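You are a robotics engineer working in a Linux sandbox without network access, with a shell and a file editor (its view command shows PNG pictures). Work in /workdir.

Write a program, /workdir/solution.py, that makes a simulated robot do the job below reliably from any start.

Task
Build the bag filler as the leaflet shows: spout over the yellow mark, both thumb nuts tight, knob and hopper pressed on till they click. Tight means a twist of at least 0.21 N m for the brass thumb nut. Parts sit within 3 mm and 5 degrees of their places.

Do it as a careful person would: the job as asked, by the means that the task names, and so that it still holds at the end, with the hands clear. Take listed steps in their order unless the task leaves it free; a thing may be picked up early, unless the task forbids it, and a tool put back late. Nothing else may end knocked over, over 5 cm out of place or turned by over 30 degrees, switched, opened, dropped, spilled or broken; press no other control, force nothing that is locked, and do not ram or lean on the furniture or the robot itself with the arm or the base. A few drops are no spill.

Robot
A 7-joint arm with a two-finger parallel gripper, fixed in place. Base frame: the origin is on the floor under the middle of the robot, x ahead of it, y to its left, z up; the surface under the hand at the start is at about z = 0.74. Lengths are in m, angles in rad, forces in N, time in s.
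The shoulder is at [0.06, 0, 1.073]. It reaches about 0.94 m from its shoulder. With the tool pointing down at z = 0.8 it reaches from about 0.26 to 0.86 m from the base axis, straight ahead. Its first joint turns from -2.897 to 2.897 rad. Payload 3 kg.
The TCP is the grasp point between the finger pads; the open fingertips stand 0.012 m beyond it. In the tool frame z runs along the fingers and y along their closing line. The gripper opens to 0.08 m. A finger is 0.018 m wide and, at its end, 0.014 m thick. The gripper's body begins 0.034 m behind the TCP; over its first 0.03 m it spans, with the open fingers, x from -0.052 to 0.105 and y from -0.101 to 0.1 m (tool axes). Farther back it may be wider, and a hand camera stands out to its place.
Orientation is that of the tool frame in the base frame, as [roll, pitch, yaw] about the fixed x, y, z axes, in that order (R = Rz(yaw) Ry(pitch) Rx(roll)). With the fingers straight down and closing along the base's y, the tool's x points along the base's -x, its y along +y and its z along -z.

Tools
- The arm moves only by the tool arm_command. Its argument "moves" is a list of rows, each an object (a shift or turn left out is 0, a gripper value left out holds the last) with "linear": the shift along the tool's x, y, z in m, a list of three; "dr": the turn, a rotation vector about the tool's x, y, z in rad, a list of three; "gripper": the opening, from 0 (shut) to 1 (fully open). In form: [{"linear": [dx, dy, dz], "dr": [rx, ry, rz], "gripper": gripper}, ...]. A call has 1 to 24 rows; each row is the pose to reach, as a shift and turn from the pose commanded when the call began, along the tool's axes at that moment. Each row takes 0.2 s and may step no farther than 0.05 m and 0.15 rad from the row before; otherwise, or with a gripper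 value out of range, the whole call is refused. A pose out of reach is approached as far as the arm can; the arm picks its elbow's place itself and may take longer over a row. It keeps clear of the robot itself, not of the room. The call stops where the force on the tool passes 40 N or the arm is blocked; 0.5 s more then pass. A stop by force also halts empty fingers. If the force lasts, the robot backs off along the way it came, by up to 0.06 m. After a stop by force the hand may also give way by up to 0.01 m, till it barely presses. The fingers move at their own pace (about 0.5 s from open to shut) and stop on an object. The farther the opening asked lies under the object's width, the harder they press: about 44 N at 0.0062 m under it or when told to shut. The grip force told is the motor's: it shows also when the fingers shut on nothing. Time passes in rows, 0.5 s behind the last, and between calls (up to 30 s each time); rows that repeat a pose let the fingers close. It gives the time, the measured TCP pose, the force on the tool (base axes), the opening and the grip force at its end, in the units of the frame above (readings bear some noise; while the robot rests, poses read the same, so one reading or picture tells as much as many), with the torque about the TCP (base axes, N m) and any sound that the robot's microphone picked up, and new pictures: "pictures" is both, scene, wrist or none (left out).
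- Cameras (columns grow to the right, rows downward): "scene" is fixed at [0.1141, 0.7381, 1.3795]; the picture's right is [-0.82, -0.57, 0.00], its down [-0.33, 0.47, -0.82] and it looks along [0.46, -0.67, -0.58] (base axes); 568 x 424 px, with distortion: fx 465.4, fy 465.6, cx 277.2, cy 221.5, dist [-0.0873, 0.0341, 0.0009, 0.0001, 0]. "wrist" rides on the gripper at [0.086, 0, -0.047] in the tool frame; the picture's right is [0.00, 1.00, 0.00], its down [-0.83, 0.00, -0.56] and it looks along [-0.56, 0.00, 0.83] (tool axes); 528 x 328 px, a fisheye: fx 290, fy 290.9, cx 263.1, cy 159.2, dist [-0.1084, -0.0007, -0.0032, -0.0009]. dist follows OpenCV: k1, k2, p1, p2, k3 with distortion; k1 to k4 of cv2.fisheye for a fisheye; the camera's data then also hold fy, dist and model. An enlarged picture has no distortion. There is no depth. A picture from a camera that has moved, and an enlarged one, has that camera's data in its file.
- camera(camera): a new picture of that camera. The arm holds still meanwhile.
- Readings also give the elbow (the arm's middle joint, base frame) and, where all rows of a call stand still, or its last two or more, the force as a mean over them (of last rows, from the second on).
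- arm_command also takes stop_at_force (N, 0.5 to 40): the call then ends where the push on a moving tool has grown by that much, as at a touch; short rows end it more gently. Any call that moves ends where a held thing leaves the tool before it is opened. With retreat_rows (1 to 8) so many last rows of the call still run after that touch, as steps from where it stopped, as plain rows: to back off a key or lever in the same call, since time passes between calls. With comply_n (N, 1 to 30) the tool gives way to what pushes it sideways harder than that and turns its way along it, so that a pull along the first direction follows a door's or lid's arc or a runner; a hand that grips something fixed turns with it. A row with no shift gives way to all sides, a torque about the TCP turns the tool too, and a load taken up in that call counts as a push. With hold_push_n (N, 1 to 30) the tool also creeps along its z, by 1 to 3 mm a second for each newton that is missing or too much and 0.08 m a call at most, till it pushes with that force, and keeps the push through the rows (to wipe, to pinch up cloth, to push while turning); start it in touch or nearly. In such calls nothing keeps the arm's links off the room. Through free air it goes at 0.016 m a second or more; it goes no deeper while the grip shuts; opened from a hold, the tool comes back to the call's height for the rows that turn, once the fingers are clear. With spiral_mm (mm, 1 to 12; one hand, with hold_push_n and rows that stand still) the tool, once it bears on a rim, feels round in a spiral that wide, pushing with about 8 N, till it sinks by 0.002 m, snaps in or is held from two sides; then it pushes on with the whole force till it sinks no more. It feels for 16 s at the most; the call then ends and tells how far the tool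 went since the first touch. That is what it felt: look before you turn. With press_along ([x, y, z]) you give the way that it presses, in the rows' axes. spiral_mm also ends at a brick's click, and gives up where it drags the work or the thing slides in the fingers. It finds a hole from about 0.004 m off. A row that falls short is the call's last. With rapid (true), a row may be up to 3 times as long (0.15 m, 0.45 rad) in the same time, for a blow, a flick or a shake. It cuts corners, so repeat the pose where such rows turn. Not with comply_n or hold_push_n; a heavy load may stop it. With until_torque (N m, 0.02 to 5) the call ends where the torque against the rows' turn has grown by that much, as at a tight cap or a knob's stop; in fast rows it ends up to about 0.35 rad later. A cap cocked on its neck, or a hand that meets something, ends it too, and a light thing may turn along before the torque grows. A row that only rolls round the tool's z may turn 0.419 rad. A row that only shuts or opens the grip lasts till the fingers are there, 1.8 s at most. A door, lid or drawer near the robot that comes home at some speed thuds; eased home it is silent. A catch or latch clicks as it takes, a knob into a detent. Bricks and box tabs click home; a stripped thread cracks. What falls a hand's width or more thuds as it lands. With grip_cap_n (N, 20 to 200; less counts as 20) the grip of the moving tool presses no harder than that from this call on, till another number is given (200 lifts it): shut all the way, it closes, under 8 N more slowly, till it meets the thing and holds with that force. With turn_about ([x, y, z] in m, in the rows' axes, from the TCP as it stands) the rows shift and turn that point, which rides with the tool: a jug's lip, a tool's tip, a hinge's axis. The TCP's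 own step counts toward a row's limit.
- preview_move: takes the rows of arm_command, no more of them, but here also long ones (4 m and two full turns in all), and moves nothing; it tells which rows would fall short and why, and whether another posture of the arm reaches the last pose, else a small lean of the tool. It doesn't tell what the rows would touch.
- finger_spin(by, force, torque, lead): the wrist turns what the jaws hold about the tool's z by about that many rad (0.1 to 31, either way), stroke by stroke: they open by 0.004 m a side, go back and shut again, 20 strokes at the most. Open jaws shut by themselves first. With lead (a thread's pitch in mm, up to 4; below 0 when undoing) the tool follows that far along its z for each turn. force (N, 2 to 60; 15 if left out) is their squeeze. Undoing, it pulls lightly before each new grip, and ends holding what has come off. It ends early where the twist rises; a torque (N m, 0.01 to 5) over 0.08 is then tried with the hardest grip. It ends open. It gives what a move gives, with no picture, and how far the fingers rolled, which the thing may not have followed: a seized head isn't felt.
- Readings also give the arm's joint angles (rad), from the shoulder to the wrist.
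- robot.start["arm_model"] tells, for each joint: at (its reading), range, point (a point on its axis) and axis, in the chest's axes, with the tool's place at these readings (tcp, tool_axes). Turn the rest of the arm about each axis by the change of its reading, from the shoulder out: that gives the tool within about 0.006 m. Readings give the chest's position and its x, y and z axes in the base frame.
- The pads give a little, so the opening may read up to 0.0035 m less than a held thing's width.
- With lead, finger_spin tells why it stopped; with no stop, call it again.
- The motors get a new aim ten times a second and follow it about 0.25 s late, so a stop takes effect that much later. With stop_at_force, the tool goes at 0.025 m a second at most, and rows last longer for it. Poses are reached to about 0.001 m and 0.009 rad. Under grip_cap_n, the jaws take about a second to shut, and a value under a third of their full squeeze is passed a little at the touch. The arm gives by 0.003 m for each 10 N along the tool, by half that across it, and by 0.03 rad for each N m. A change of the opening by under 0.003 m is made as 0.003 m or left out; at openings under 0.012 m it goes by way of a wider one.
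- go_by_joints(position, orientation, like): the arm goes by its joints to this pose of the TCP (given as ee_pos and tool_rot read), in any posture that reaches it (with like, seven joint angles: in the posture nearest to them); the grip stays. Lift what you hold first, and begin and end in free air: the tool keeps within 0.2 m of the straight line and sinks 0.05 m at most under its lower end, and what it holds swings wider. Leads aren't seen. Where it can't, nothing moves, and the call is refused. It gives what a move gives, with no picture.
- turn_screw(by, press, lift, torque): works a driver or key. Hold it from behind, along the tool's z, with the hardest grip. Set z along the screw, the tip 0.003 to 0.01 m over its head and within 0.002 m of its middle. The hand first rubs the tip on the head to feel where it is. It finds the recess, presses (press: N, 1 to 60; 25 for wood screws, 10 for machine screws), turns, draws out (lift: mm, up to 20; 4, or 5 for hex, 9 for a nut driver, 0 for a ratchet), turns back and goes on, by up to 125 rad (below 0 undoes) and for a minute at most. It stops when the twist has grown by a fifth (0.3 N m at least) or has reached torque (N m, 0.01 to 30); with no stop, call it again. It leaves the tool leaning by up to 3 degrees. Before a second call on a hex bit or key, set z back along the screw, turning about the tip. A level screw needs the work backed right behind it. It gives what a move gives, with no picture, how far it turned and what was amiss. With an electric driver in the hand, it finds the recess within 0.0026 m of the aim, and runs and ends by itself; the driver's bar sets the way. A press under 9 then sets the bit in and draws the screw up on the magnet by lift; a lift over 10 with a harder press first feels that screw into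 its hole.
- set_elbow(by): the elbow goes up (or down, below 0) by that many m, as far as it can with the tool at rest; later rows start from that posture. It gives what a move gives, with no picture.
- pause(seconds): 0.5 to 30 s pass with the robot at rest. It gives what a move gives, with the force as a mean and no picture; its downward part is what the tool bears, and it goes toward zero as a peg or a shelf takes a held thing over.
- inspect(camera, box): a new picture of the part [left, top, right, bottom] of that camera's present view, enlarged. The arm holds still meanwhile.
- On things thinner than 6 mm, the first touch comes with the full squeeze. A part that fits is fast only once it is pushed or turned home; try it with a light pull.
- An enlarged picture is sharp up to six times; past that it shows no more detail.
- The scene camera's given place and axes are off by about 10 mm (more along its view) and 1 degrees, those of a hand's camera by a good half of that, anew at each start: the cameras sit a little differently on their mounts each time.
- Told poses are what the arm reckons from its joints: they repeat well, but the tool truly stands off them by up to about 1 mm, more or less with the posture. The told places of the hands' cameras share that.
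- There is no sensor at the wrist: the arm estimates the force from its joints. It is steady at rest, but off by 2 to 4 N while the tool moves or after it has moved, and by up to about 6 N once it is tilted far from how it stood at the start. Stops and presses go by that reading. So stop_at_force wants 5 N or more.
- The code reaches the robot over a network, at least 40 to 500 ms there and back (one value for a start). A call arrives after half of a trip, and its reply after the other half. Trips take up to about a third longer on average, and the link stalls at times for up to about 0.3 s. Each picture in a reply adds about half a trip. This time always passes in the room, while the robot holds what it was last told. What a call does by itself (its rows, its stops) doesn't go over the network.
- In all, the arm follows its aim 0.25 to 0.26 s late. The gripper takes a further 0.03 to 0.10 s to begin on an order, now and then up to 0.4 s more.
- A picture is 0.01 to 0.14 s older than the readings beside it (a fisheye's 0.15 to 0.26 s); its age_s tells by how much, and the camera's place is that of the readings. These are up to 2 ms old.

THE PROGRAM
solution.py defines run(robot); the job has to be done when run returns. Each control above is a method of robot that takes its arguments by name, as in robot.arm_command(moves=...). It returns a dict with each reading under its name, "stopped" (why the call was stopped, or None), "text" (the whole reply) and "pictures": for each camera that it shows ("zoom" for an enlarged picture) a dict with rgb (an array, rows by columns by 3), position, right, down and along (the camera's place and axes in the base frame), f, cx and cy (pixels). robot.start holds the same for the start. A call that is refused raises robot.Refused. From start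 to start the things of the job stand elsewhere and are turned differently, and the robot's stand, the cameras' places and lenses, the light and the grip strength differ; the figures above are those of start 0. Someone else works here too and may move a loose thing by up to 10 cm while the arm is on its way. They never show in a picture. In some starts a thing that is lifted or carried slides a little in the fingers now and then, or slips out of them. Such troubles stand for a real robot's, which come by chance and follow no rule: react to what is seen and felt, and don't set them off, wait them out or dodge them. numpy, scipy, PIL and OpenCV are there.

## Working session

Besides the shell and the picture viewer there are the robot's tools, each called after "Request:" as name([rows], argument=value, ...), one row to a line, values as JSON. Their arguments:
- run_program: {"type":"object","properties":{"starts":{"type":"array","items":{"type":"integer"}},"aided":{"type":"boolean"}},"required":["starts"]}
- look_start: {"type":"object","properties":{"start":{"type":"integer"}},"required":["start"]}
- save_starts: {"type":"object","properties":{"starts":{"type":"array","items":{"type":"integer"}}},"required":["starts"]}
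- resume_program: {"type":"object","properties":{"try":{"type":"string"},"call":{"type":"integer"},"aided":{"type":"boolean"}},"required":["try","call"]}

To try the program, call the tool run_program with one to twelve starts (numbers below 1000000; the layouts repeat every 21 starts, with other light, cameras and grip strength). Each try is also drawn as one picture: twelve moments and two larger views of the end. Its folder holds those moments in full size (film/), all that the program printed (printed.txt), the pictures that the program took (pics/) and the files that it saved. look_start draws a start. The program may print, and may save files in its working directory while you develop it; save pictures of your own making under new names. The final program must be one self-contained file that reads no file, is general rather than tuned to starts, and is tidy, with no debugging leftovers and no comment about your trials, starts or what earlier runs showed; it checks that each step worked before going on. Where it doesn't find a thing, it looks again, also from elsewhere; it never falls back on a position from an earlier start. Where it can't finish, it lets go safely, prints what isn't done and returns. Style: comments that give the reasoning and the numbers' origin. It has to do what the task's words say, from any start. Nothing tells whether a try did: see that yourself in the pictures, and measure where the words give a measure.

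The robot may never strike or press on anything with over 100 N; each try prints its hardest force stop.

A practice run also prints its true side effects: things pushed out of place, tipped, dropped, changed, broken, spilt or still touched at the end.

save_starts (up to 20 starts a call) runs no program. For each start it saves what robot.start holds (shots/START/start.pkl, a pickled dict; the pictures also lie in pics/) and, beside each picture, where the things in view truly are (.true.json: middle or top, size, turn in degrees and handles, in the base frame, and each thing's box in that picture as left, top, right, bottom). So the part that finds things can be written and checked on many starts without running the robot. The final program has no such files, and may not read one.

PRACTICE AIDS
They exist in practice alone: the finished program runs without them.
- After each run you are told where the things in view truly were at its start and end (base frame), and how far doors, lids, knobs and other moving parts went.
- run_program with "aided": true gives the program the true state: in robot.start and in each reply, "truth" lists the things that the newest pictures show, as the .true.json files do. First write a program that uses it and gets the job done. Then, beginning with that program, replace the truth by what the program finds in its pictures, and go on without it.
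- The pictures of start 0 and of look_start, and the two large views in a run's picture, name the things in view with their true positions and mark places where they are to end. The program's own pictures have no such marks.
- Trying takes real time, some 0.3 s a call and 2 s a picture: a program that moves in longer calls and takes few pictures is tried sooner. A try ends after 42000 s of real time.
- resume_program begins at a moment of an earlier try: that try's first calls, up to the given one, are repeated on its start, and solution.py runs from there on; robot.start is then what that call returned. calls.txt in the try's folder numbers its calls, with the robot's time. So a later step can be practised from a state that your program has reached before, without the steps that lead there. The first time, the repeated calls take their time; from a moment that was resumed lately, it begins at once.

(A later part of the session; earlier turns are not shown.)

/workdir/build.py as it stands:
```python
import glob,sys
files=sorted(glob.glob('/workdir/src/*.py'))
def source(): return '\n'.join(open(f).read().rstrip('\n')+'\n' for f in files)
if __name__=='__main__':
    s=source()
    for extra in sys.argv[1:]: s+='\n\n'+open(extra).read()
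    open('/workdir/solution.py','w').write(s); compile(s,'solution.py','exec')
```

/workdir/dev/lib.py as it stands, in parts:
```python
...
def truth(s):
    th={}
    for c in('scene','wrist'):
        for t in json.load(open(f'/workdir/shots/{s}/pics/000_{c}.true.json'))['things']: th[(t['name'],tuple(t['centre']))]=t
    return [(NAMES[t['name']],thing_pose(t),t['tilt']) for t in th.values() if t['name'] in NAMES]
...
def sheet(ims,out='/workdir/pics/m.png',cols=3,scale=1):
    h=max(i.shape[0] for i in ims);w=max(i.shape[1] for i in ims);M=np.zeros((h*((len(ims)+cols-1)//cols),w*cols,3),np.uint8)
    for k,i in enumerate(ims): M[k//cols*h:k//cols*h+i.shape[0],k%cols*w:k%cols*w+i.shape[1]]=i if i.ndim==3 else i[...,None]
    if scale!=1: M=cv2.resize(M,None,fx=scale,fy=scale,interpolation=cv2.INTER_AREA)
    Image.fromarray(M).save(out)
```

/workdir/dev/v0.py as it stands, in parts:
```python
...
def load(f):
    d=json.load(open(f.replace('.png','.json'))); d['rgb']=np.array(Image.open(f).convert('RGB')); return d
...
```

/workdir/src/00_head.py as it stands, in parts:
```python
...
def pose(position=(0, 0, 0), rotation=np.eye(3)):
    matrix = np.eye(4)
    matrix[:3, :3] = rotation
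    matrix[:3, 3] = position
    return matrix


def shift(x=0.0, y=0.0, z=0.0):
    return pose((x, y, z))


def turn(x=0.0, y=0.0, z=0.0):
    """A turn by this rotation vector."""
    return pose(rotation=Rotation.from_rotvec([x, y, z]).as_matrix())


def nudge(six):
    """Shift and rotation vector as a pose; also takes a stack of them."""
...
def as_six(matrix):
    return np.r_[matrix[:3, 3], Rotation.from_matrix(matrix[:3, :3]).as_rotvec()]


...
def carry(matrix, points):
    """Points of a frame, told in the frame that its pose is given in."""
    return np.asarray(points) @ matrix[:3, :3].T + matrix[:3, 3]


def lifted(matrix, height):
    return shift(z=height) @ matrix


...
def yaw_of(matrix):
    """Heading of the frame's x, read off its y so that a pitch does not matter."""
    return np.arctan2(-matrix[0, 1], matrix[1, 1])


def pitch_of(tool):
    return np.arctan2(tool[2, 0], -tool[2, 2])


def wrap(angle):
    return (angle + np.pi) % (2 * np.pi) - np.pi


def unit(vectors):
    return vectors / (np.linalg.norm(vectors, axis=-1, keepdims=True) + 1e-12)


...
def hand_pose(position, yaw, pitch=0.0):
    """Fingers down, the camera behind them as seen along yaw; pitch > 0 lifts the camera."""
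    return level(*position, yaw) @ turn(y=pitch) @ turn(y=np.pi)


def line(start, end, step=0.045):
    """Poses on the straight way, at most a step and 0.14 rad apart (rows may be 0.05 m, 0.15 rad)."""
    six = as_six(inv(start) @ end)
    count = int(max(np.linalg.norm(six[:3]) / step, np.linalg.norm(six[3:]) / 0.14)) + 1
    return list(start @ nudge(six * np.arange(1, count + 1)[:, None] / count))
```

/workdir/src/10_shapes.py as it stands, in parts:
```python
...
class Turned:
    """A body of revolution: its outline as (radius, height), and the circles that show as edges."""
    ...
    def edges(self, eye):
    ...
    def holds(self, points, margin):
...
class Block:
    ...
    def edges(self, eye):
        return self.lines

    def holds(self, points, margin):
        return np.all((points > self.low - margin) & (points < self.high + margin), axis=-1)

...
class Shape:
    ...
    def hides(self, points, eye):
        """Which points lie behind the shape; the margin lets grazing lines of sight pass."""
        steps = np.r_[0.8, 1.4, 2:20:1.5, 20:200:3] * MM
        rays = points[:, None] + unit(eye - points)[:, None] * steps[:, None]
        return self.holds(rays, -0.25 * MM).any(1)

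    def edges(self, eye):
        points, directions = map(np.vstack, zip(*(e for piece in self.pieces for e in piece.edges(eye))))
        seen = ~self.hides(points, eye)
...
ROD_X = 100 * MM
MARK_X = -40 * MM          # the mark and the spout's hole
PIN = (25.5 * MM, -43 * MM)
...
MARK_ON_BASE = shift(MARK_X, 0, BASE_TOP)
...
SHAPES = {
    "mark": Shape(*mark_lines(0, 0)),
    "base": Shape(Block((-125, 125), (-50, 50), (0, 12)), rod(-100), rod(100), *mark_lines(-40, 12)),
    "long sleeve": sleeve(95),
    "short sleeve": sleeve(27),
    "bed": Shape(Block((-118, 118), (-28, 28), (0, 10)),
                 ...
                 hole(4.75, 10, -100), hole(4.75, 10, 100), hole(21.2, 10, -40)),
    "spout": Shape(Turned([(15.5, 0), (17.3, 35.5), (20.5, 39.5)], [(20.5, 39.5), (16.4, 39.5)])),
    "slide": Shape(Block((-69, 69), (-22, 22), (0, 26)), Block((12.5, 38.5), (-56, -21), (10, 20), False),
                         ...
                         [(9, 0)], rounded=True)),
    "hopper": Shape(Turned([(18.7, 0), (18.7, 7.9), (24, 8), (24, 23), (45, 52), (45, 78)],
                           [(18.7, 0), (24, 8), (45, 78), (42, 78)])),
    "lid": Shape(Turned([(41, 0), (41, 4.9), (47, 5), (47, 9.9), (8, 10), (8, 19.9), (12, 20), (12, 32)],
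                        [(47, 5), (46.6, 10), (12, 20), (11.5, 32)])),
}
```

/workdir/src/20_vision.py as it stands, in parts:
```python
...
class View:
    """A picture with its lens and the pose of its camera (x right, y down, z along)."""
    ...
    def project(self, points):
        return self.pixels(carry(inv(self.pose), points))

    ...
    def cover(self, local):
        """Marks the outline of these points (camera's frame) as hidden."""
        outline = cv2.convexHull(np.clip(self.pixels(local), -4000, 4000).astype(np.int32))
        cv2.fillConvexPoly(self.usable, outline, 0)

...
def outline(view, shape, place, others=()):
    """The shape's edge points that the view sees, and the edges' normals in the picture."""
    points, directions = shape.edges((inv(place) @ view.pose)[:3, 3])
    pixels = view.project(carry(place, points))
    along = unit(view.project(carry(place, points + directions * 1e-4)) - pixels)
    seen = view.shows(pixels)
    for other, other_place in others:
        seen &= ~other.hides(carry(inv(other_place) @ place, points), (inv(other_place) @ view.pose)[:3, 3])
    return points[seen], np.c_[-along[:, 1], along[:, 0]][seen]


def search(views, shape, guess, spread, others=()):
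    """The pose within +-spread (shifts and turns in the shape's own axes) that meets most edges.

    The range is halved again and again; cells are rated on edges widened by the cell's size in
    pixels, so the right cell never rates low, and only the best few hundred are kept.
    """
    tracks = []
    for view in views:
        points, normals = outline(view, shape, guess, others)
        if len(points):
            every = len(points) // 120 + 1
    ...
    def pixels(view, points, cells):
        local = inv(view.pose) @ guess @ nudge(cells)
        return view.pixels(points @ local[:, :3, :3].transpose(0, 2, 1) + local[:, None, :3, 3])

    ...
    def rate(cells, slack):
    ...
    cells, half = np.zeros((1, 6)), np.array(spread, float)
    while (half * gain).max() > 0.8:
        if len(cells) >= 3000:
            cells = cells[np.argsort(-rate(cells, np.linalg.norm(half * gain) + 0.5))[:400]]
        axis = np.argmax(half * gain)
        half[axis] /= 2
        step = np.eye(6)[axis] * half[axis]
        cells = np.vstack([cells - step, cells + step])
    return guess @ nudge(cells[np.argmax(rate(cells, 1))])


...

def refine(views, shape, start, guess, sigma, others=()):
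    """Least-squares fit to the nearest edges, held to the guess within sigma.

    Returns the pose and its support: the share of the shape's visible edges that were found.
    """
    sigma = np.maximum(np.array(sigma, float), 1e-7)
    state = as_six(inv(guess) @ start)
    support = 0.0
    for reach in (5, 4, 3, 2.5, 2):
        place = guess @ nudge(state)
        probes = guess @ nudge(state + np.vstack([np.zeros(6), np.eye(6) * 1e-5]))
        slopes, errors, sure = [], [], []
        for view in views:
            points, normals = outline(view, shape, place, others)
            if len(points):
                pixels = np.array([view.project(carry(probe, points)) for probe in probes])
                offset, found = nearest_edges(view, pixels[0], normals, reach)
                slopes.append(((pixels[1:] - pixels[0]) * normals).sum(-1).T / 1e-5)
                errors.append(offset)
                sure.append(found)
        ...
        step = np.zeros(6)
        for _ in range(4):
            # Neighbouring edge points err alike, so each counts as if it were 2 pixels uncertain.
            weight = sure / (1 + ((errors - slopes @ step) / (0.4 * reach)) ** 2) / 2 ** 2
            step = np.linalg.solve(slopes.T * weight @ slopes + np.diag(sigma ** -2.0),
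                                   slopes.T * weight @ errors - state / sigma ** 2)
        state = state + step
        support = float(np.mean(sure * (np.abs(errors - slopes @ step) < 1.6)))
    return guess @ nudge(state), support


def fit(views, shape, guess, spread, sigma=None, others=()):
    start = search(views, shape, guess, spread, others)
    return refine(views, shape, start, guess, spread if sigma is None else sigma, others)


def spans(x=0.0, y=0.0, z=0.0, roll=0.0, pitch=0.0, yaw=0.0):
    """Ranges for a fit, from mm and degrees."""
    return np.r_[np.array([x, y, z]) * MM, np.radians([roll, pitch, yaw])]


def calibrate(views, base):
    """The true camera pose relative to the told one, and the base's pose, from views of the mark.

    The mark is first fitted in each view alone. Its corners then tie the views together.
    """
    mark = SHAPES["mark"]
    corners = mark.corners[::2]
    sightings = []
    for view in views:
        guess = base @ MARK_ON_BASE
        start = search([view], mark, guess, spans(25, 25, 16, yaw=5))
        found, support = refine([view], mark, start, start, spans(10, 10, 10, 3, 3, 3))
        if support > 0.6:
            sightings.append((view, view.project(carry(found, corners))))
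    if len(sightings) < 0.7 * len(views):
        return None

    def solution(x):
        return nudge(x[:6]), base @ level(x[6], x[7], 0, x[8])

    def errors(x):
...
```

View /workdir/pics/m.png

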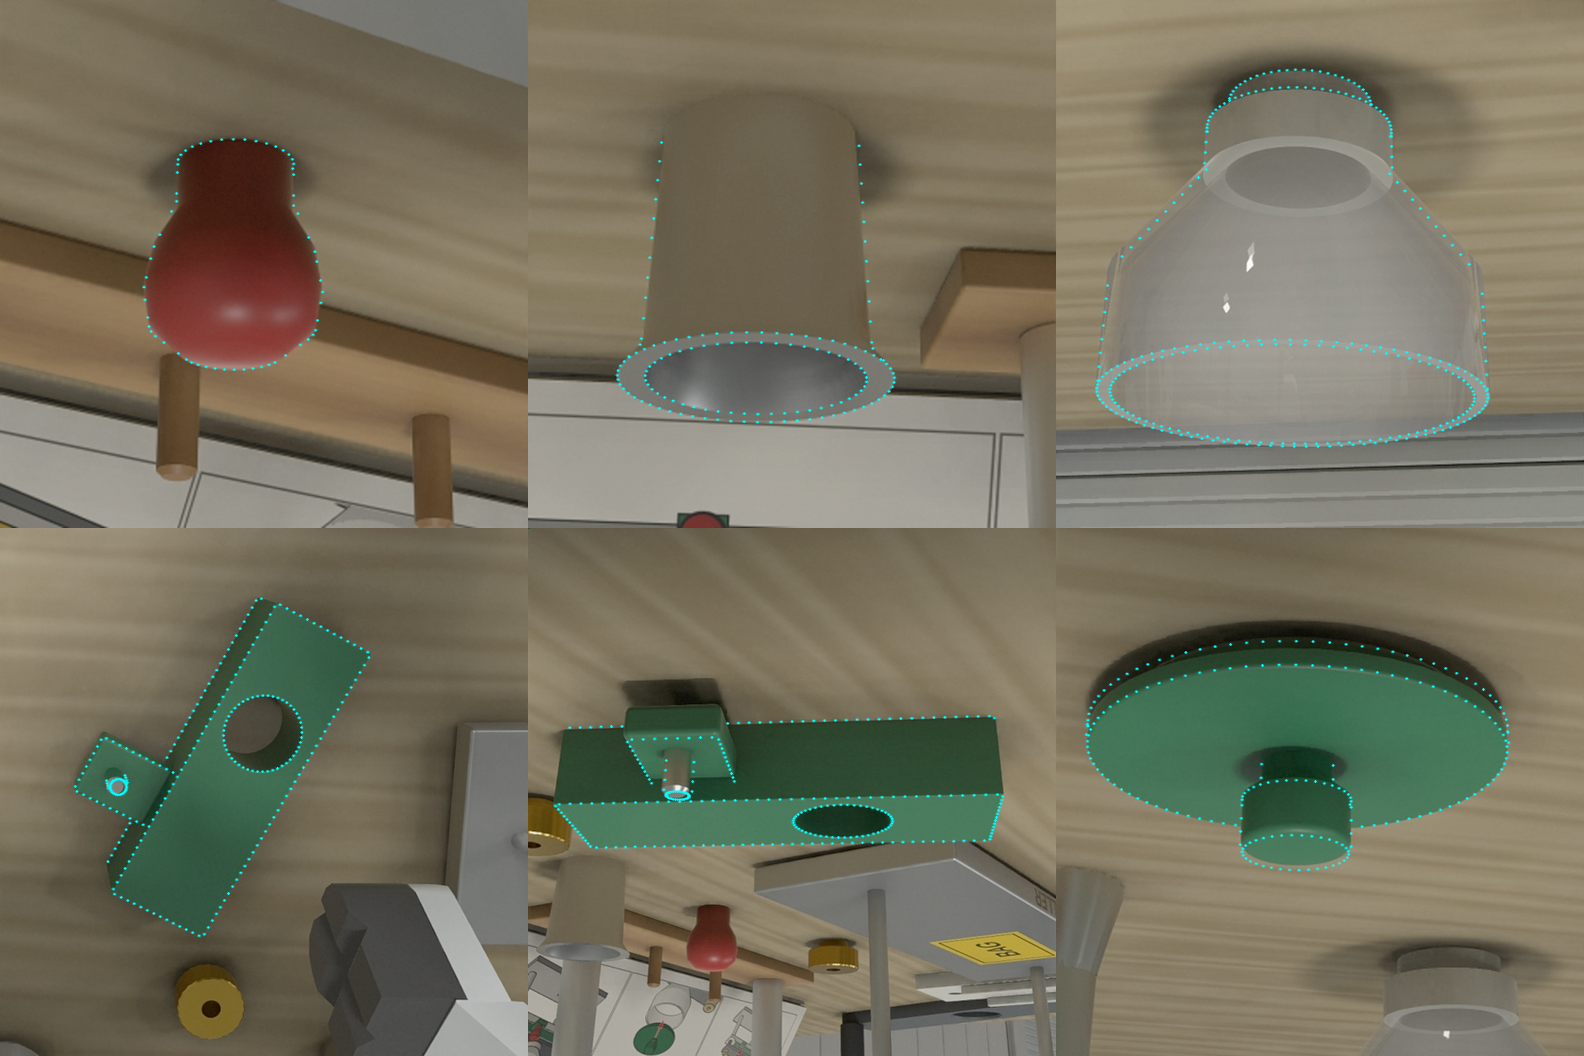

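```bash
cd /workdir && python3 - <<'E'
p='src/10_shapes.py'; s=open(p).read()
s=s.replace("Turned([(15.5, 0), (17.3, 35.5), (20.5, 39.5)], [(20.5, 39.5), (16.4, 39.5)])","Turned([(15, 0), (17, 35.5), (20.5, 39.5)], [(15, 0), (20.5, 39.5), (16.4, 39.5)])")
s=s.replace("(24, 23), (45, 52), (45, 78)]","(24, 23), (45.5, 50), (45, 78)]")
s=s.replace("[(41, 0), (41, 4.9), (47, 5), (47, 9.9), (8, 10), (8, 19.9), (12, 20), (12, 32)],\n                        [(47, 5), (46.6, 10), (12, 20), (11.5, 32)]","[(41, 0), (41, 5.9), (47, 6), (47, 9.9), (8, 10), (8, 19.9), (12, 20), (12, 32)],\n                        [(46.6, 6), (46.6, 10), (11.6, 20), (11.3, 31.7)]")
s=s.rstrip('\n')+'''


class Thing:
    """One part and where it is."""

    def __init__(self, kind, place):
        self.kind, self.shape, self.pose = kind, SHAPES[kind], place

    def points(self):
        return carry(self.pose, self.shape.cloud)

    def middle(self):
        return carry(self.pose, self.shape.middle)
'''
open(p,'w').write(s)
p='src/20_vision.py'; s=open(p).read()
s=s.replace('''    for other, other_place in others:
        seen &= ~other.hides(carry(inv(other_place) @ place, points), (inv(other_place) @ view.pose)[:3, 3])
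''','''    for other in others:
        seen[seen] = ~other.shape.hides(carry(inv(other.pose) @ place, points[seen]),
                                        (inv(other.pose) @ view.pose)[:3, 3])
''')
s=s.replace('''        steps = np.r_''','''        steps = np.r_''')
s=s.replace('''def search(views, shape, guess, spread, others=()):
    """The pose within +-spread (shifts and turns in the shape's own axes) that meets most edges.
''','''def search(views, shape, guess, spread, others, frame):
    """The pose within +-spread (shifts and turns in the frame's axes) that meets most edges.
''')
s=s.replace("local = inv(view.pose) @ guess @ nudge(cells)","local = inv(view.pose) @ frame @ nudge(cells) @ inv(frame) @ guess")
s=s.replace("return guess @ nudge(cells[np.argmax(rate(cells, 1))])","return frame @ nudge(cells[np.argmax(rate(cells, 1))]) @ inv(frame) @ guess")
s=s.replace("def refine(views, shape, start, guess, sigma, others=()):","def refine(views, shape, start, guess, sigma, others, frame):")
s=s.replace("    state = as_six(inv(guess) @ start)\n","    local = inv(frame) @ guess\n    state = as_six(inv(frame) @ start @ inv(local))\n")
s=s.replace('''        place = guess @ nudge(state)
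        probes = guess @ nudge(state + np.vstack([np.zeros(6), np.eye(6) * 1e-5]))
''','''        probes = frame @ nudge(state + np.vstack([np.zeros(6), np.eye(6) * 1e-5])) @ local
        place = probes[0]
''')
s=s.replace("return guess @ nudge(state), support","return frame @ nudge(state) @ local, support")
s=s.replace('''def fit(views, shape, guess, spread, sigma=None, others=()):
    start = search(views, shape, guess, spread, others)
    return refine(views, shape, start, guess, spread if sigma is None else sigma, others)
''','''def fit(views, shape, guess, spread, sigma=None, others=(), frame=None):
    frame = guess if frame is None else frame
    start = search(views, shape, guess, spread, others, frame)
    return refine(views, shape, start, guess, spread if sigma is None else sigma, others, frame)
''')
s=s.replace('''        guess = base @ MARK_ON_BASE
        start = search([view], mark, guess, spans(25, 25, 16, yaw=5))
        found, support = refine([view], mark, start, start, spans(10, 10, 10, 3, 3, 3))
''','''        found, support = fit([view], mark, base @ MARK_ON_BASE, spans(25, 25, 16, yaw=5), spans(25, 25, 16, 3, 3, 5))
''')
open(p,'w').write(s)
p='src/10_shapes.py'; s=open(p).read()
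s=s.replace('''        rays = points[:, None] + unit(eye - points)[:, None] * steps[:, None]
        return self.holds(rays, -0.25 * MM).any(1)
''','''        rays = points[:, None] + unit(eye - points)[:, None] * steps[:, None]
        inside = np.all((rays > self.low) & (rays < self.high), axis=-1)
        inside[inside] = self.holds(rays[inside], -0.25 * MM)
        return inside.any(1)
''')
s=s.replace("steps = np.r_[0.8, 1.4, 2:20:1.5, 20:200:3] * MM","steps = np.r_[0.8, 1.4, 2:20:1.5, 20:290:3] * MM")
open(p,'w').write(s)
E
cat > src/40_arm.py <<'E'

# ---------------------------------------------------------------------------------------------
# The arm
# ---------------------------------------------------------------------------------------------

# Link lengths, as they follow from the joint axes in robot.start["arm_model"].
SHOULDER = np.array([0.06, 0, 1.073])
UPPER_ARM, FOREARM, WRIST_OFFSET, HAND_LENGTH = 0.3266, 0.3928, 0.088, 0.207
FOREARM_BEND = 0.211       # joint 5's axis dips this much under the line from elbow to wrist
FULL_STRETCH = 0.706       # shoulder to wrist, with the elbow still a little bent
LAST_JOINT = (-0.785, 2.862)   # middle and half width of joint 7's range
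FULL_OPENING = 80 * MM

Posture = namedtuple("Posture", "stretch joint5 joint6 joint7 links")


def posture(tool):
    """How the arm stands with its elbow straight up; links are points inside wrist and forearm."""
    along = tool[:3, 2]
    hub = tool[:3, 3] - HAND_LENGTH * along
    forearm = hub - SHOULDER
    for _ in range(5):
        offset = unit(forearm - (forearm @ along) * along)
        wrist = hub - WRIST_OFFSET * offset
        span = wrist - SHOULDER
        stretch = np.linalg.norm(span)
        cosine = (FOREARM ** 2 + stretch ** 2 - UPPER_ARM ** 2) / (2 * FOREARM * stretch)
        rise = np.arcsin(span[2] / stretch) - np.arccos(min(cosine, 1)) - FOREARM_BEND
        outward = unit(span * [1, 1, 0])
        forearm = outward * np.cos(rise) + [0, 0, np.sin(rise)]
    sideways = np.array([-outward[1], outward[0], 0])
    axis6 = unit(np.cross(forearm, along))
    joint7 = np.arctan2(tool[:3, 1] @ offset, -tool[:3, 0] @ offset)
    return Posture(stretch, np.arccos(np.clip(axis6 @ sideways, -1, 1)), np.arccos(forearm @ along),
                   LAST_JOINT[0] + wrap(joint7 - LAST_JOINT[0]),
                   np.array([hub, wrist - 0.06 * axis6, wrist + 0.06 * axis6, wrist - 0.12 * forearm]))


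def reachable(tool):
    """The margins leave room for the arm's own choice of elbow and keep off the wrist's flip."""
    arm = posture(tool)
    return (0.24 < arm.stretch < FULL_STRETCH and arm.joint5 < 1.5 and 0.35 < arm.joint6 < 2.8
            and abs(arm.joint7 - LAST_JOINT[0]) < LAST_JOINT[1] - 0.35)


def azimuth(position):
    return np.arctan2(position[1], position[0] - SHOULDER[0])


def drawn_in(tool):
    """The pose, moved towards the shoulder if the arm would be overstretched."""
    while posture(tool).stretch > FULL_STRETCH:
        tool = shift(*-2 * MM * unit((tool[:3, 3] - SHOULDER) * [1, 1, 0])) @ tool
    return tool


def swing(start, end, height):
    """The level way between two hand poses: round the shoulder, turning as joint 7 allows."""
    def polar(tool):
        angle = azimuth(tool[:3, 3])
        joint7 = posture(tool).joint7
        twist = joint7 + wrap(angle - yaw_of(tool) - joint7)
        return np.array([np.linalg.norm(tool[:2, 3] - SHOULDER[:2]), angle, twist, pitch_of(tool)])

    a, b = polar(start), polar(end)
    length = np.hypot(b[0] - a[0], max(a[0], b[0]) * (b[1] - a[1]))
    count = int(max(length / 0.04, np.hypot(b[1] - b[2] - a[1] + a[2], b[3] - a[3]) / 0.13)) + 2
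    return [hand_pose((SHOULDER[0] + radius * np.cos(angle), radius * np.sin(angle), height), angle - twist, pitch)
            for radius, angle, twist, pitch in np.linspace(a, b, count)]


def finger_boxes(opening):
    """The finger on the +y side, tip and root, as (low, high) in the tool's frame."""
    return np.array([[(-9, 0, -6), (9, 16, 12)], [(-11, 0, -34), (11, 28, -6)]]) * MM + [0, opening / 2, 0]


# The +y halves of the gripper's body, the camera's bracket and the camera.
BODY_BOXES = np.array([[(-52, -101, -160), (45, 101, -34)], [(45, -45, -110), (105, 45, -34)],
                       [(105, -45, -110), (130, 45, -45)]]) * MM
LINK_RADIUS = 0.07


def box_corners(boxes):
    """Corners of the boxes and of their mirror images across the closing line's middle."""
    corners = np.array([c for low, high in boxes for c in itertools.product(*zip(low, high))])
    return np.vstack([corners, corners * [1, -1, 1]])


def gap(tool, boxes, points):
    """Least distance from the points to the boxes and their mirror images; below 0 inside."""
    if not len(points):
        return np.inf
    local = carry(inv(tool), points)
    local[:, 1] = np.abs(local[:, 1])
    beyond = np.maximum(boxes[:, None, 0] - local, local - boxes[:, None, 1])
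    return (np.linalg.norm(np.maximum(beyond, 0), axis=-1) + np.minimum(beyond.max(-1), 0)).min()


def body_gap(tool, points):
    """Room round the gripper's body, the camera and the wrist, the table included."""
    links = posture(tool).links
    return min(gap(tool, BODY_BOXES, points), carry(tool, box_corners(BODY_BOXES))[:, 2].min() - TABLE,
               np.linalg.norm(points - links[:, None], axis=-1).min(initial=np.inf) - LINK_RADIUS,
               links[:, 2].min() - TABLE - LINK_RADIUS)


class Arm:
    """Moves, grips and takes pictures. `pose` is measured; `aim` is what rows are relative to."""

    def __init__(self, robot):
        self.robot = robot
        self.note(robot.start)
        self.aim = self.pose
        self.lens = View(robot.start["pictures"]["wrist"])
        self.told_mount = inv(self.pose) @ self.lens.told
        self.mount_error = np.eye(4)

    @property
    def mount(self):
        return self.told_mount @ self.mount_error

    def note(self, reply):
        self.reply = reply
        self.pose = pose(reply["ee_pos"], Rotation.from_euler("xyz", reply["tool_rot"]).as_matrix())
        self.width = reply["width"]

    def follow(self, poses, rest=0, **options):
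        """Runs through the poses, then stands still for some rows. False if the arm stopped early."""
        poses = poses + poses[-1:] * rest
        for first in range(0, len(poses), 21):
            batch = poses[first:first + 21]
            rows = [as_six(inv(self.aim) @ target).tolist() for target in batch]
            self.note(self.robot.arm_command(moves=[{"linear": row[:3], "dr": row[3:]} for row in rows], **options))
            if self.reply["stopped"]:
                self.aim = self.pose
                return False
            self.aim = batch[-1]
        return True

    def move(self, target, step=0.045, rest=0, **options):
        return self.follow(line(self.aim, target, step), rest, **options)

    def settle(self, target):
        """In free air: takes out what the joints' friction left over, about 0.5 mm and 4 mrad."""
        for _ in range(3):
            error = as_six(inv(self.pose) @ target)
            if np.linalg.norm(error[:3]) < 0.35 * MM and np.linalg.norm(error[3:]) < 0.003:
                break
            self.aim = self.pose
            self.move(target, rest=1)
        self.aim = target

    def fingers(self, opening, **options):
        row = {"gripper": float(np.clip(opening / FULL_OPENING, 0, 1))}
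        self.note(self.robot.arm_command(moves=[row] * 2, **options))

    def view_from(self, tool, view=None):
        """The view as the calibrated camera has it at this tool pose, the fingers masked out."""
        if view is None:
            view = self.lens
            view.pose = tool @ self.mount
        view.usable[:] = 1
        boxes = finger_boxes(self.width) + np.array([[-2], [2]]) * MM
        for corners in box_corners(boxes).reshape(-1, 8, 3):
            view.cover(carry(inv(self.mount), corners))
        return view

    def picture(self, points=None, box=None):
        """An enlarged picture of the points. Past four times, edges only get softer."""
        if box is None:
            pixels = np.clip(self.view_from(self.pose).project(points), 0, self.lens.size)
            half = np.maximum((pixels.max(0) - pixels.min(0)) / 2, 66)
            middle = np.clip((pixels.max(0) + pixels.min(0)) / 2, half, self.lens.size - half)
            box = np.r_[middle - half, middle + half].astype(int).tolist()
        view = View(self.robot.inspect(camera="wrist", box=box)["pictures"]["zoom"])
        view.pose = view.told @ self.mount_error
        return self.view_from(self.pose, view)
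E
cat > src/50_plan.py <<'E'

# ---------------------------------------------------------------------------------------------
# Choosing a grasp that suits both ends of a move
# ---------------------------------------------------------------------------------------------

# Width between the pads, and the places for the TCP in the part's frame (mm), the best first.
# The fingertips reach 12 mm farther. Parts that go on beside a rod's tip are gripped high, so
# that the palm stays over the tip; the hopper is wider than the jaws and is pinched by its wall.
Grip = namedtuple("Grip", "width spots")
GRIPS = {
    "long sleeve": Grip(20, [(0, 0, 93)]),
    "short sleeve": Grip(20, [(0, 0, 27), (0, 0, 22)]),
    "bed": Grip(56, [(x, 0, 13.5) for x in (0, -20, 20, -35, 35, -50, 50, -65, 65)]),
    "top plate": Grip(52, [(x, 0, 13.5) for x in (0, -20, 20, -35, 35, -50, 50, -65, 65)]),
    "spout": Grip(41, [(0, 0, 42)]),
    "slide": Grip(44, [(-8, 0, 27), (-30, 0, 27)]),
    "nut": Grip(30, [(0, 0, 17)]),
    "knob": Grip(27, [(0, 0, 23)]),
    "hopper": Grip(3, [(0, 43.5, 73), (0, -43.5, 73)]),
    "lid": Grip(24, [(0, 0, 27)]),
}
PLATES = ("bed", "top plate", "slide")
LEAST_ROOM = 2.5 * MM      # twice the error of a measured place
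AMPLE_ROOM = 15 * MM
PLAY = 5 * MM              # between each pad and the part on the way down

Plan = namedtuple("Plan", "cost pick opening place drop")


def symmetries(kind):
    """The turns of a part that leave it as it is."""
    count = {"bed": 1, "slide": 1, "top plate": 2}.get(kind, 36)
    return [turn(z=angle) for angle in np.arange(count) * 2 * np.pi / count]


def grasps(kind):
    """Tool poses in the part's frame, each with how awkward it is, the plainest first."""
    found = [(abs(pitch) / 20 + 0.15 * rank, hand_pose(np.array(spot) * MM, yaw, np.radians(pitch)))
             for rank, spot in enumerate(GRIPS[kind].spots)
             for yaw in ((0, np.pi) if kind in PLATES else (0,))
             for pitch in range(-75, 76, 5)]
    return sorted(found, key=lambda pair: pair[0])


def strain(tool, opening, obstacles):
    """How tight a hand pose is: 0 with ample room all round. Also the room that it lacks."""
    body, fingers = body_gap(tool, obstacles), gap(tool, finger_boxes(opening), obstacles)
    arm = posture(tool)
    cost = (2 * max(0, 1 - body / AMPLE_ROOM) ** 2 + max(0, 1 - fingers / (AMPLE_ROOM / 2)) ** 2
            + 0.02 * (arm.joint7 - LAST_JOINT[0]) ** 2 + max(0, arm.stretch - 0.68) * 10)
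    return cost, LEAST_ROOM - min(body, fingers)


def best_pick(part, grasp, obstacles):
    options = []
    ends = [np.eye(4), shift(z=part.shape.height) @ turn(y=np.pi)] if "sleeve" in part.kind else [np.eye(4)]
    for same in (end @ spin for end in ends for spin in symmetries(part.kind)):
        tool = part.pose @ same @ grasp
        if abs(tool[2, 1]) > 0.05 or tool[2, 2] > -0.6:
            continue
        # A leaning fingertip's corner reaches lower, so it grips that much higher.
        tips = carry(tool, box_corners(finger_boxes(0)))[:, 2].min()
        raised = max(0, part.points()[:, 2].min() + 1.5 * MM - tips)
        tool = lifted(tool, raised)
        if raised > 7 * MM or not reachable(tool) or gap(tool, BODY_BOXES, part.points()) < LEAST_ROOM:
            continue
        for play in (PLAY, PLAY / 2):
            opening = GRIPS[part.kind].width * MM + 2 * play
            cost, lack = strain(tool, opening, obstacles)
            if lack <= 0:
                options.append((cost + (play < PLAY), tool, opening, inv(part.pose @ same) @ tool))
                break
    return min(options, key=lambda option: option[0], default=None)


def best_place(kind, grasp, goal, obstacles, most_drop):
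    """Where the hand finds no room at the seat, it lets go higher and the part slides home."""
    options = []
    for same in symmetries(kind):
        tool, drop = goal @ same @ grasp, 0.0
        while drop <= most_drop and reachable(lifted(tool, drop)):
            cost, lack = strain(lifted(tool, drop), GRIPS[kind].width * MM + PLAY, obstacles)
            if lack <= 0:
                options.append((cost + drop / 0.02, tool, drop))
                break
            drop += lack + 0.5 * MM
    return min(options, key=lambda option: option[0], default=None)


def plan_move(part, goal, at_part, at_goal, most_drop=0.0, square=False):
    """The easiest way to take the part to the goal in one grasp, or None.

    With square, the tool has to stand on the part's axis.
    """
    best = None
    for awkward, grasp in grasps(part.kind):
        if (best and awkward >= best.cost) or (square and awkward):
            break
        pick = best_pick(part, grasp, at_part)
        place = pick and best_place(part.kind, pick[3], goal, at_goal, most_drop)
        if place and not (best and best.cost <= awkward + pick[0] + place[0]):
            best = Plan(awkward + pick[0] + place[0], *pick[1:3], *place[1:])
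    return best


# The leaflet's steps. Each part sits on a host at a seat, and meets it `entry` above that seat.
Step = namedtuple("Step", "kind host seat entry most_drop")
STEPS = [Step(kind, host, shift(x, y, z * MM), entry * MM, most_drop * MM) for kind, host, x, y, z, entry, most_drop in (
    ("long sleeve", "base", -ROD_X, 0, 12, 162, 50), ("long sleeve", "base", ROD_X, 0, 12, 162, 50),
    ("bed", "base", 0, 0, 107, 67, 0),
    ("spout", "bed", MARK_X, 0, -29.5, 39.5, 26),
    ("short sleeve", "base", -ROD_X, 0, 117, 57, 20), ("short sleeve", "base", ROD_X, 0, 117, 57, 20),
    ("slide", "bed", 0, 0, 10, 6, 0),
    ("top plate", "base", 0, 0, 144, 30, 0),
    ("nut", "base", -ROD_X, 0, 154, 20, 0), ("nut", "base", ROD_X, 0, 154, 20, 0),
    ("knob", "slide", *PIN, 20, 12, 0),
    ("hopper", "top plate", 0, 0, 2, 8, 0),
    ("lid", "hopper", 0, 0, 72, 6, 0))]
E
cat > dev/t_plan.py <<'E'
from lib import *
import sys
for s in map(int,sys.argv[1:]):
    things=[]
    for k,P,t in truth(s):
        if t>45: P=lifted(P,.01)@turn(y=np.pi/2)@shift(z=-.0135)
        things.append(Thing(k,P))
    done={'base':[t for t in things if t.kind=='base'][0]}; fixed=[done['base']]; out=[]; t0=time.time()
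    for st in STEPS:
        part=[t for t in things if t.kind==st.kind and t not in fixed][0]; goal=done[st.host].pose@st.seat
        pts=np.vstack([t.points() for t in things if t is not part])
        near=lambda p:pts[np.linalg.norm(pts[:,:2]-p[:2,3],axis=1)<.35]
        p=plan_move(part,goal,near(part.pose),near(goal),st.most_drop,st.kind=='nut')
        out.append(f'{st.kind[:5]} -' if p is None else f'{st.kind[:5]} {p.cost:.1f}/{np.degrees(pitch_of(p.pick)):.0f}/{p.drop*1e3:.0f}')
        part.pose=goal; fixed.append(part); done[st.kind]=part
    print(s,round(time.time()-t0),' '.join(out))
E
cd dev && python3 t_plan.py 0 3 5 6 10 12 14 18
```

```text
0 62 long  3.2/-0/38 long  3.2/-0/38 bed - spout 2.2/15/19 short 2.4/30/0 short - slide 1.5/25/0 top p 0.1/-0/0 nut - nut - knob 0.4/-5/0 hoppe 0.0/-0/0 lid 0.3/5/0
3 46 long  3.2/-0/38 long  3.5/5/38 bed 1.8/5/0 spout 2.2/15/20 short 1.1/-0/0 short 1.1/-0/0 slide 0.4/5/0 top p 0.2/-0/0 nut 0.1/-0/0 nut - knob 0.0/-0/0 hoppe 0.0/-0/0 lid 0.3/5/0
5 46 long  3.2/-0/38 long  3.2/-0/38 bed - spout 2.2/15/19 short - short 1.5/-5/0 slide 1.7/10/0 top p 0.0/-0/0 nut - nut - knob - hoppe 0.0/-0/0 lid 0.8/15/0
6 55 long  3.9/-10/38 long  3.2/-0/38 bed - spout 2.2/-15/20 short - short 1.4/-5/0 slide - top p 3.4/25/0 nut - nut - knob 0.1/-0/0 hoppe 0.0/-0/0 lid 0.3/5/0
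10 44 long  3.2/-0/38 long  3.2/-0/38 bed 1.8/25/0 spout 2.2/-15/20 short - short - slide - top p 0.9/10/0 nut - nut - knob 0.0/-0/0 hoppe 0.0/-0/0 lid 0.3/5/0
12 35 long  4.4/-20/37 long  3.2/-0/38 bed 0.7/10/0 spout 2.2/-15/20 short 2.0/-15/0 short 3.2/50/0 slide 1.4/10/0 top p 0.7/5/0 nut - nut - knob 1.3/5/0 hoppe 0.0/-0/0 lid 0.8/15/0
14 37 long  4.1/-15/38 long  3.8/-10/38 bed - spout 2.2/-15/20 short 1.1/-0/0 short 1.7/-5/0 slide 0.5/5/0 top p 0.2/-0/0 nut - nut - knob 0.7/-10/0 hoppe 0.9/-15/0 lid 0.0/-0/0
18 39 long  3.7/-5/38 long  3.2/-0/38 bed 1.3/15/0 spout 2.2/-15/20 short 1.1/-0/0 short 1.1/-0/0 slide - top p 0.1/-0/0 nut - nut - knob 0.0/-0/0 hoppe 0.0/-0/0 lid 0.0/-0/0
```

```bash
cd /workdir/dev && cat > t_dbg.py <<'E'
from lib import *
things=[Thing(k,P) for k,P,t in truth(0)]
print([(t.kind,np.round(t.pose[:3,3],3).tolist(),int(np.degrees(yaw_of(t.pose)))) for t in things])
base=[t for t in things if t.kind=='base'][0]
for kind,st in (('nut',STEPS[8]),('bed',STEPS[2])):
    part=[t for t in things if t.kind==kind][0]
    pts=np.vstack([t.points() for t in things if t is not part]); print(len(pts))
    for aw,g in grasps(kind)[:8]:
        pk=best_pick(part,g,pts); tool=base.pose@st.seat@g
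        print(kind,np.round(g[:3,3],3),pk and round(pk[0],2),np.round(posture(part.pose@g)[:4],2),reachable(tool),np.round(posture(tool)[:4],2),np.round(strain(tool,GRIPS[kind].width*MM+PLAY,pts),3))
E
python3 t_dbg.py
```

```text
[('base', [0.579, 0.159, 0.74], -89), ('long sleeve', [0.76, 0.245, 0.748], 89), ('short sleeve', [0.801, 0.44, 0.75], 34), ('long sleeve', [0.76, 0.065, 0.748], 89), ('short sleeve', [0.492, 0.182, 0.74], 154), ('bed', [0.565, 0.345, 0.74], -2), ('spout', [0.698, 0.0, 0.74], 95), ('slide', [0.551, -0.069, 0.74], -27), ('top plate', [0.69, 0.442, 0.74], 10), ('lid', [0.514, -0.261, 0.74], -48), ('nut', [0.682, 0.197, 0.74], -133), ('nut', [0.662, -0.072, 0.74], -15), ('knob', [0.696, 0.093, 0.74], 82), ('hopper', [0.709, -0.165, 0.74], -175)]
7162
nut [0.    0.    0.017] None [ 0.57  0.    0.59 -3.66] False [0.49 0.   0.73 2.02] [ 0.157 -0.011]
nut [0.    0.    0.017] None [ 0.59  0.06  0.71 -3.6 ] False [0.5  0.11 0.79 2.11] [ 0.168 -0.011]
nut [0.    0.    0.017] None [ 0.56  0.09  0.47 -3.74] False [0.49 0.13 0.68 1.91] [ 0.145 -0.011]
nut [0.    0.    0.017] None [ 0.61  0.11  0.84 -3.56] False [0.51 0.2  0.86 2.19] [ 0.177 -0.011]
nut [0.    0.    0.017] 0.85 [ 0.55  0.24  0.36 -3.87] False [0.48 0.27 0.64 1.78] [ 0.132 -0.011]
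nut [0.    0.    0.017] None [ 0.62  0.15  0.97 -3.53] False [0.52 0.29 0.93 2.26] [ 0.186 -0.011]
nut [0.    0.    0.017] 1.03 [0.54 0.47 0.28 2.22] True [0.47 0.42 0.62 1.65] [ 0.119 -0.011]
nut [0.    0.    0.017] None [ 0.64  0.18  1.1  -3.51] False [0.53 0.36 1.01 2.32] [ 0.193 -0.011]
6290
bed [0.    0.    0.014] None [0.54 0.   0.5  0.63] False [0.45 0.   0.57 1.85] [5.259 0.011]
bed [0.    0.    0.014] None [ 0.54  0.    0.5  -2.51] True [ 0.45  0.    0.57 -1.29] [5.125 0.011]
bed [-0.02   0.     0.014] None [0.52 0.   0.46 0.65] False [0.46 0.   0.58 1.89] [10.723  0.022]
bed [-0.02   0.     0.014] None [ 0.52  0.    0.46 -2.49] True [ 0.46  0.    0.58 -1.26] [4.913 0.011]
bed [0.    0.    0.014] None [0.52 0.14 0.39 0.76] False [0.46 0.15 0.61 1.98] [7.531 0.016]
bed [0.    0.    0.014] None [0.55 0.09 0.61 0.55] True [0.45 0.16 0.54 1.7 ] [3.662 0.007]
bed [0.    0.    0.014] None [ 0.55  0.09  0.61 -2.59] True [ 0.45  0.16  0.54 -1.44] [7.387 0.016]
bed [0.    0.    0.014] None [ 0.52  0.14  0.39 -2.38] True [ 0.46  0.15  0.61 -1.16] [3.541 0.007]
```

```bash
cd /workdir && cat > dev/x_hand.py <<'E'
def run(robot):
    import pickle
    arm=Arm(robot); sc=View(robot.start['pictures']['scene']); log=[]
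    P=np.array([.35,.40,1.12])
    for yaw in (-0.95+np.pi/2,-0.95,-0.95+np.pi):
        t=hand_pose(P,yaw)
        print(arm.follow(line(arm.aim,lifted(arm.aim,1.12-arm.aim[2,3])))); print(arm.follow(swing(arm.aim,t,1.12),rest=2),arm.reply['stopped'])
        arm.fingers(.03)
        u=sc.project(P+[0,0,.07]); b=np.clip(np.r_[u-150,u+150],0,[568,424,568,424]).astype(int).tolist()
        log.append((arm.pose,arm.width,robot.inspect(camera='scene',box=b)['pictures']['zoom'],robot.camera(camera='wrist')['pictures']['wrist']))
    pickle.dump(log,open('log.pkl','wb'))
    print(arm.move(hand_pose([.6,.75,1.12],1.0)),arm.reply['stopped'],arm.reply['text'][:300])
E
python3 build.py dev/x_hand.py
```

```text
(no output)
```

Request:
run_program(starts=[0])

```text
start 0: the program ran to its end; ended at 24 s after 17 calls; force stops 0; side effects: none; picture: runs/008_start0/film.png
truly, at the start (base frame, m): filler base middle [0.579, 0.159, 0.827], turned -89.0 degrees; long sleeve middle [0.76, 0.245, 0.795], turned 90.0 degrees; short sleeve middle [0.801, 0.44, 0.764], turned 34.0 degrees; long sleeve middle [0.76, 0.065, 0.795], turned 90.0 degrees; short sleeve middle [0.492, 0.182, 0.753], turned 154.0 degrees; white slide bed middle [0.565, 0.345, 0.748], turned -2.0 degrees; steel spout middle [0.698, 0.0, 0.76], turned 95.0 degrees; green portion slide middle [0.543, -0.084, 0.756], turned -27.0 degrees; grey top plate middle [0.69, 0.442, 0.745], turned 11.0 degrees; green hopper lid middle [0.514, -0.261, 0.756], turned -48.0 degrees; brass thumb nut middle [0.682, 0.197, 0.748], turned -133.0 degrees; brass thumb nut middle [0.662, -0.072, 0.748], turned -15.0 degrees; red slide knob middle [0.696, 0.093, 0.756], turned 82.0 degrees;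 hopper middle [0.709, -0.165, 0.779], turned -175.0 degrees; grinding cone middle [0.655, -0.305, 0.783], turned -90.0 degrees; wooden mill drawer middle [0.596, -0.405, 0.762], turned -90.0 degrees
truly, at the end (base frame, m): filler base middle [0.579, 0.159, 0.827], turned -89.0 degrees; long sleeve middle [0.76, 0.245, 0.795], turned 90.0 degrees; short sleeve middle [0.801, 0.44, 0.764], turned 34.0 degrees; long sleeve middle [0.76, 0.065, 0.795], turned 90.0 degrees; short sleeve middle [0.492, 0.182, 0.753], turned 154.0 degrees; white slide bed middle [0.565, 0.345, 0.748], turned -2.0 degrees; steel spout middle [0.698, 0.0, 0.76], turned 95.0 degrees; green portion slide middle [0.543, -0.084, 0.756], turned -27.0 degrees; grey top plate middle [0.69, 0.442, 0.745], turned 11.0 degrees; green hopper lid middle [0.514, -0.261, 0.756], turned -48.0 degrees; brass thumb nut middle [0.682, 0.197, 0.748], turned -133.0 degrees; brass thumb nut middle [0.662, -0.072, 0.748], turned -15.0 degrees; red slide knob middle [0.696, 0.093, 0.756], turned 82.0 degrees; hopper middle [0.709, -0.165, 0.779], turned -175.0 degrees
True
True None
True
True None
True
True None
True None clock: 23.7
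ee_pos: [0.5055, 0.6176, 1.1196]
tool_rot: [-3.138, 0.0, -1.698]
force: [-0.3, 1.0, -0.1]
ft_torque: [-0.17, 0.08, -0.06]
width: 0.03
gripper_force: 0.1
joint angles: [0.911, 0.96, 0.12, 0.463, -0.103, 1.721, -0.478]
elbow: [0.239, 0.2479, 1.1871]
out of reach, approached as far as the a
```

```bash
cd /workdir/dev && cat > t_hand.py <<'E'
from lib import *
ims=[];w=[]
for T,wd,z,wr in pickle.load(open('../runs/008_start0/log.pkl','rb')):
    v=View(z); im=cv2.resize((255*(v.rgb/255)**.7).astype(np.uint8),None,fx=1.3,fy=1.3)
    for c in box_corners(np.vstack([finger_boxes(wd),BODY_BOXES])).reshape(-1,8,3):
        u=v.project(carry(T,c))*1.3
        for i in range(8):
            for b in(1,2,4):
                if i&b: cv2.line(im,tuple(u[i].astype(int)),tuple(u[i^b].astype(int)),(0,255,255),1)
    ims.append(im)
sheet(ims,cols=3,scale=.9)
E
python3 t_hand.py
```

```text
(no output)
```

View /workdir/pics/m.png

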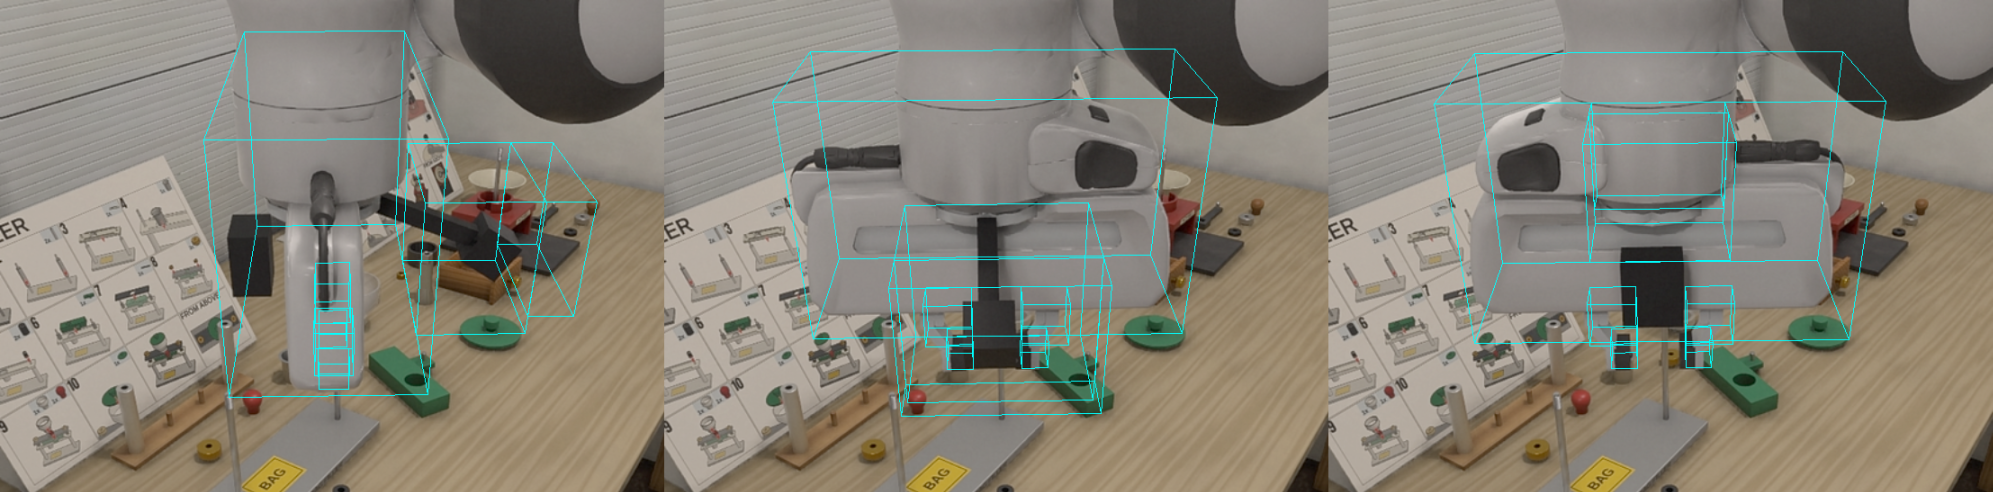

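```bash
cd /workdir && python3 - <<'E'
p='src/40_arm.py'; s=open(p).read()
a=s.index("# The +y halves of"); b=s.index("LINK_RADIUS")
s=s[:a]+'''# The gripper's body; the narrow camera and the box opposite it; the flange with its handle.
BODY_BOXES = np.array([[(-32, -101, -160), (32, 101, -34)], [(-52, -22, -160), (105, 22, -34)],
                       [(-65, -101, -200), (65, 101, -100)]]) * MM
'''+s[b:]
s=s.replace('''            if self.reply["stopped"]:''','''            if self.reply["stopped"] or "out of reach" in self.reply["text"]:''')
open(p,'w').write(s)
p='src/50_plan.py'; s=open(p).read()
s=s.replace('''    options = []
    ends =''','''    options, own = [], part.points()
    ends =''').replace("part.points()[:, 2]","own[:, 2]").replace("BODY_BOXES, part.points())","BODY_BOXES, own)")
s=s.replace('''        if (best and awkward >= best.cost) or (square and awkward):
            break
''','''        if (best and awkward >= min(best.cost, best_awkward + 0.8)) or (square and awkward):
            break
''').replace('''            best = Plan(awkward + pick[0] + place[0], *pick[1:3], *place[1:])
''','''            best, best_awkward = Plan(awkward + pick[0] + place[0], *pick[1:3], *place[1:]), awkward
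''').replace("    best = None\n    for awkward","    best, best_awkward = None, 0.0\n    for awkward")
s=s.replace('"top plate": 2}.get(kind, 36)','"top plate": 2}.get(kind, 24)')
open(p,'w').write(s)
E
cd dev; sed -i 's/<.35\]/<.3]/' t_plan.py; python3 t_plan.py 0 3 5 6 10 12 14 18
```

```text
0 21 long  3.2/-0/38 long  3.2/-0/38 bed - spout 1.8/-5/19 short 2.5/30/0 short 4.3/50/0 slide 1.0/15/0 top p 0.1/-0/0 nut - nut 0.8/-0/0 knob 0.4/-5/0 hoppe 0.0/-0/0 lid 0.3/5/0
3 10 long  3.2/-0/38 long  3.4/5/38 bed 0.4/-0/0 spout 1.8/-5/19 short 1.1/-0/0 short 1.1/-0/0 slide 0.4/5/0 top p 0.2/-0/0 nut 0.1/-0/0 nut - knob 0.0/-0/0 hoppe 0.0/-0/0 lid 0.3/5/0
5 14 long  3.2/-0/38 long  3.2/-0/38 bed - spout 1.8/-5/19 short - short 1.5/-5/0 slide 1.7/10/0 top p 0.0/-0/0 nut - nut - knob 4.5/30/0 hoppe 0.0/-0/0 lid 0.8/15/0
6 14 long  4.0/-10/38 long  3.2/-0/38 bed - spout 1.8/-5/19 short - short 1.5/-5/0 slide - top p 3.4/25/0 nut - nut - knob 0.4/-5/0 hoppe 0.0/-0/0 lid 0.3/5/0
10 14 long  3.2/-0/38 long  3.2/-0/38 bed 1.9/25/0 spout 1.8/-5/19 short - short 2.9/45/0 slide - top p 0.9/10/0 nut - nut - knob 0.0/-0/0 hoppe 0.0/-0/0 lid 0.3/5/0
12 14 long  4.4/-20/37 long  3.2/-0/38 bed 0.5/5/0 spout 1.8/-5/19 short 2.0/-15/0 short - slide 1.1/5/0 top p 0.7/5/0 nut - nut - knob 2.5/25/0 hoppe 0.0/-0/0 lid 0.8/15/0
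14 23 long  4.1/-15/37 long  3.9/-10/38 bed - spout 1.8/-5/19 short 1.1/-0/0 short 1.7/-5/0 slide 0.5/-5/0 top p 0.2/-0/0 nut - nut - knob 0.8/-10/0 hoppe 0.9/-15/0 lid 0.0/-0/0
18 20 long  3.6/-5/38 long  3.2/-0/38 bed 1.3/15/0 spout 1.8/-5/19 short 1.1/-0/0 short 1.1/-0/0 slide 1.7/30/0 top p 0.1/-0/0 nut - nut - knob 0.0/-0/0 hoppe 0.0/-0/0 lid 0.0/-0/0
```

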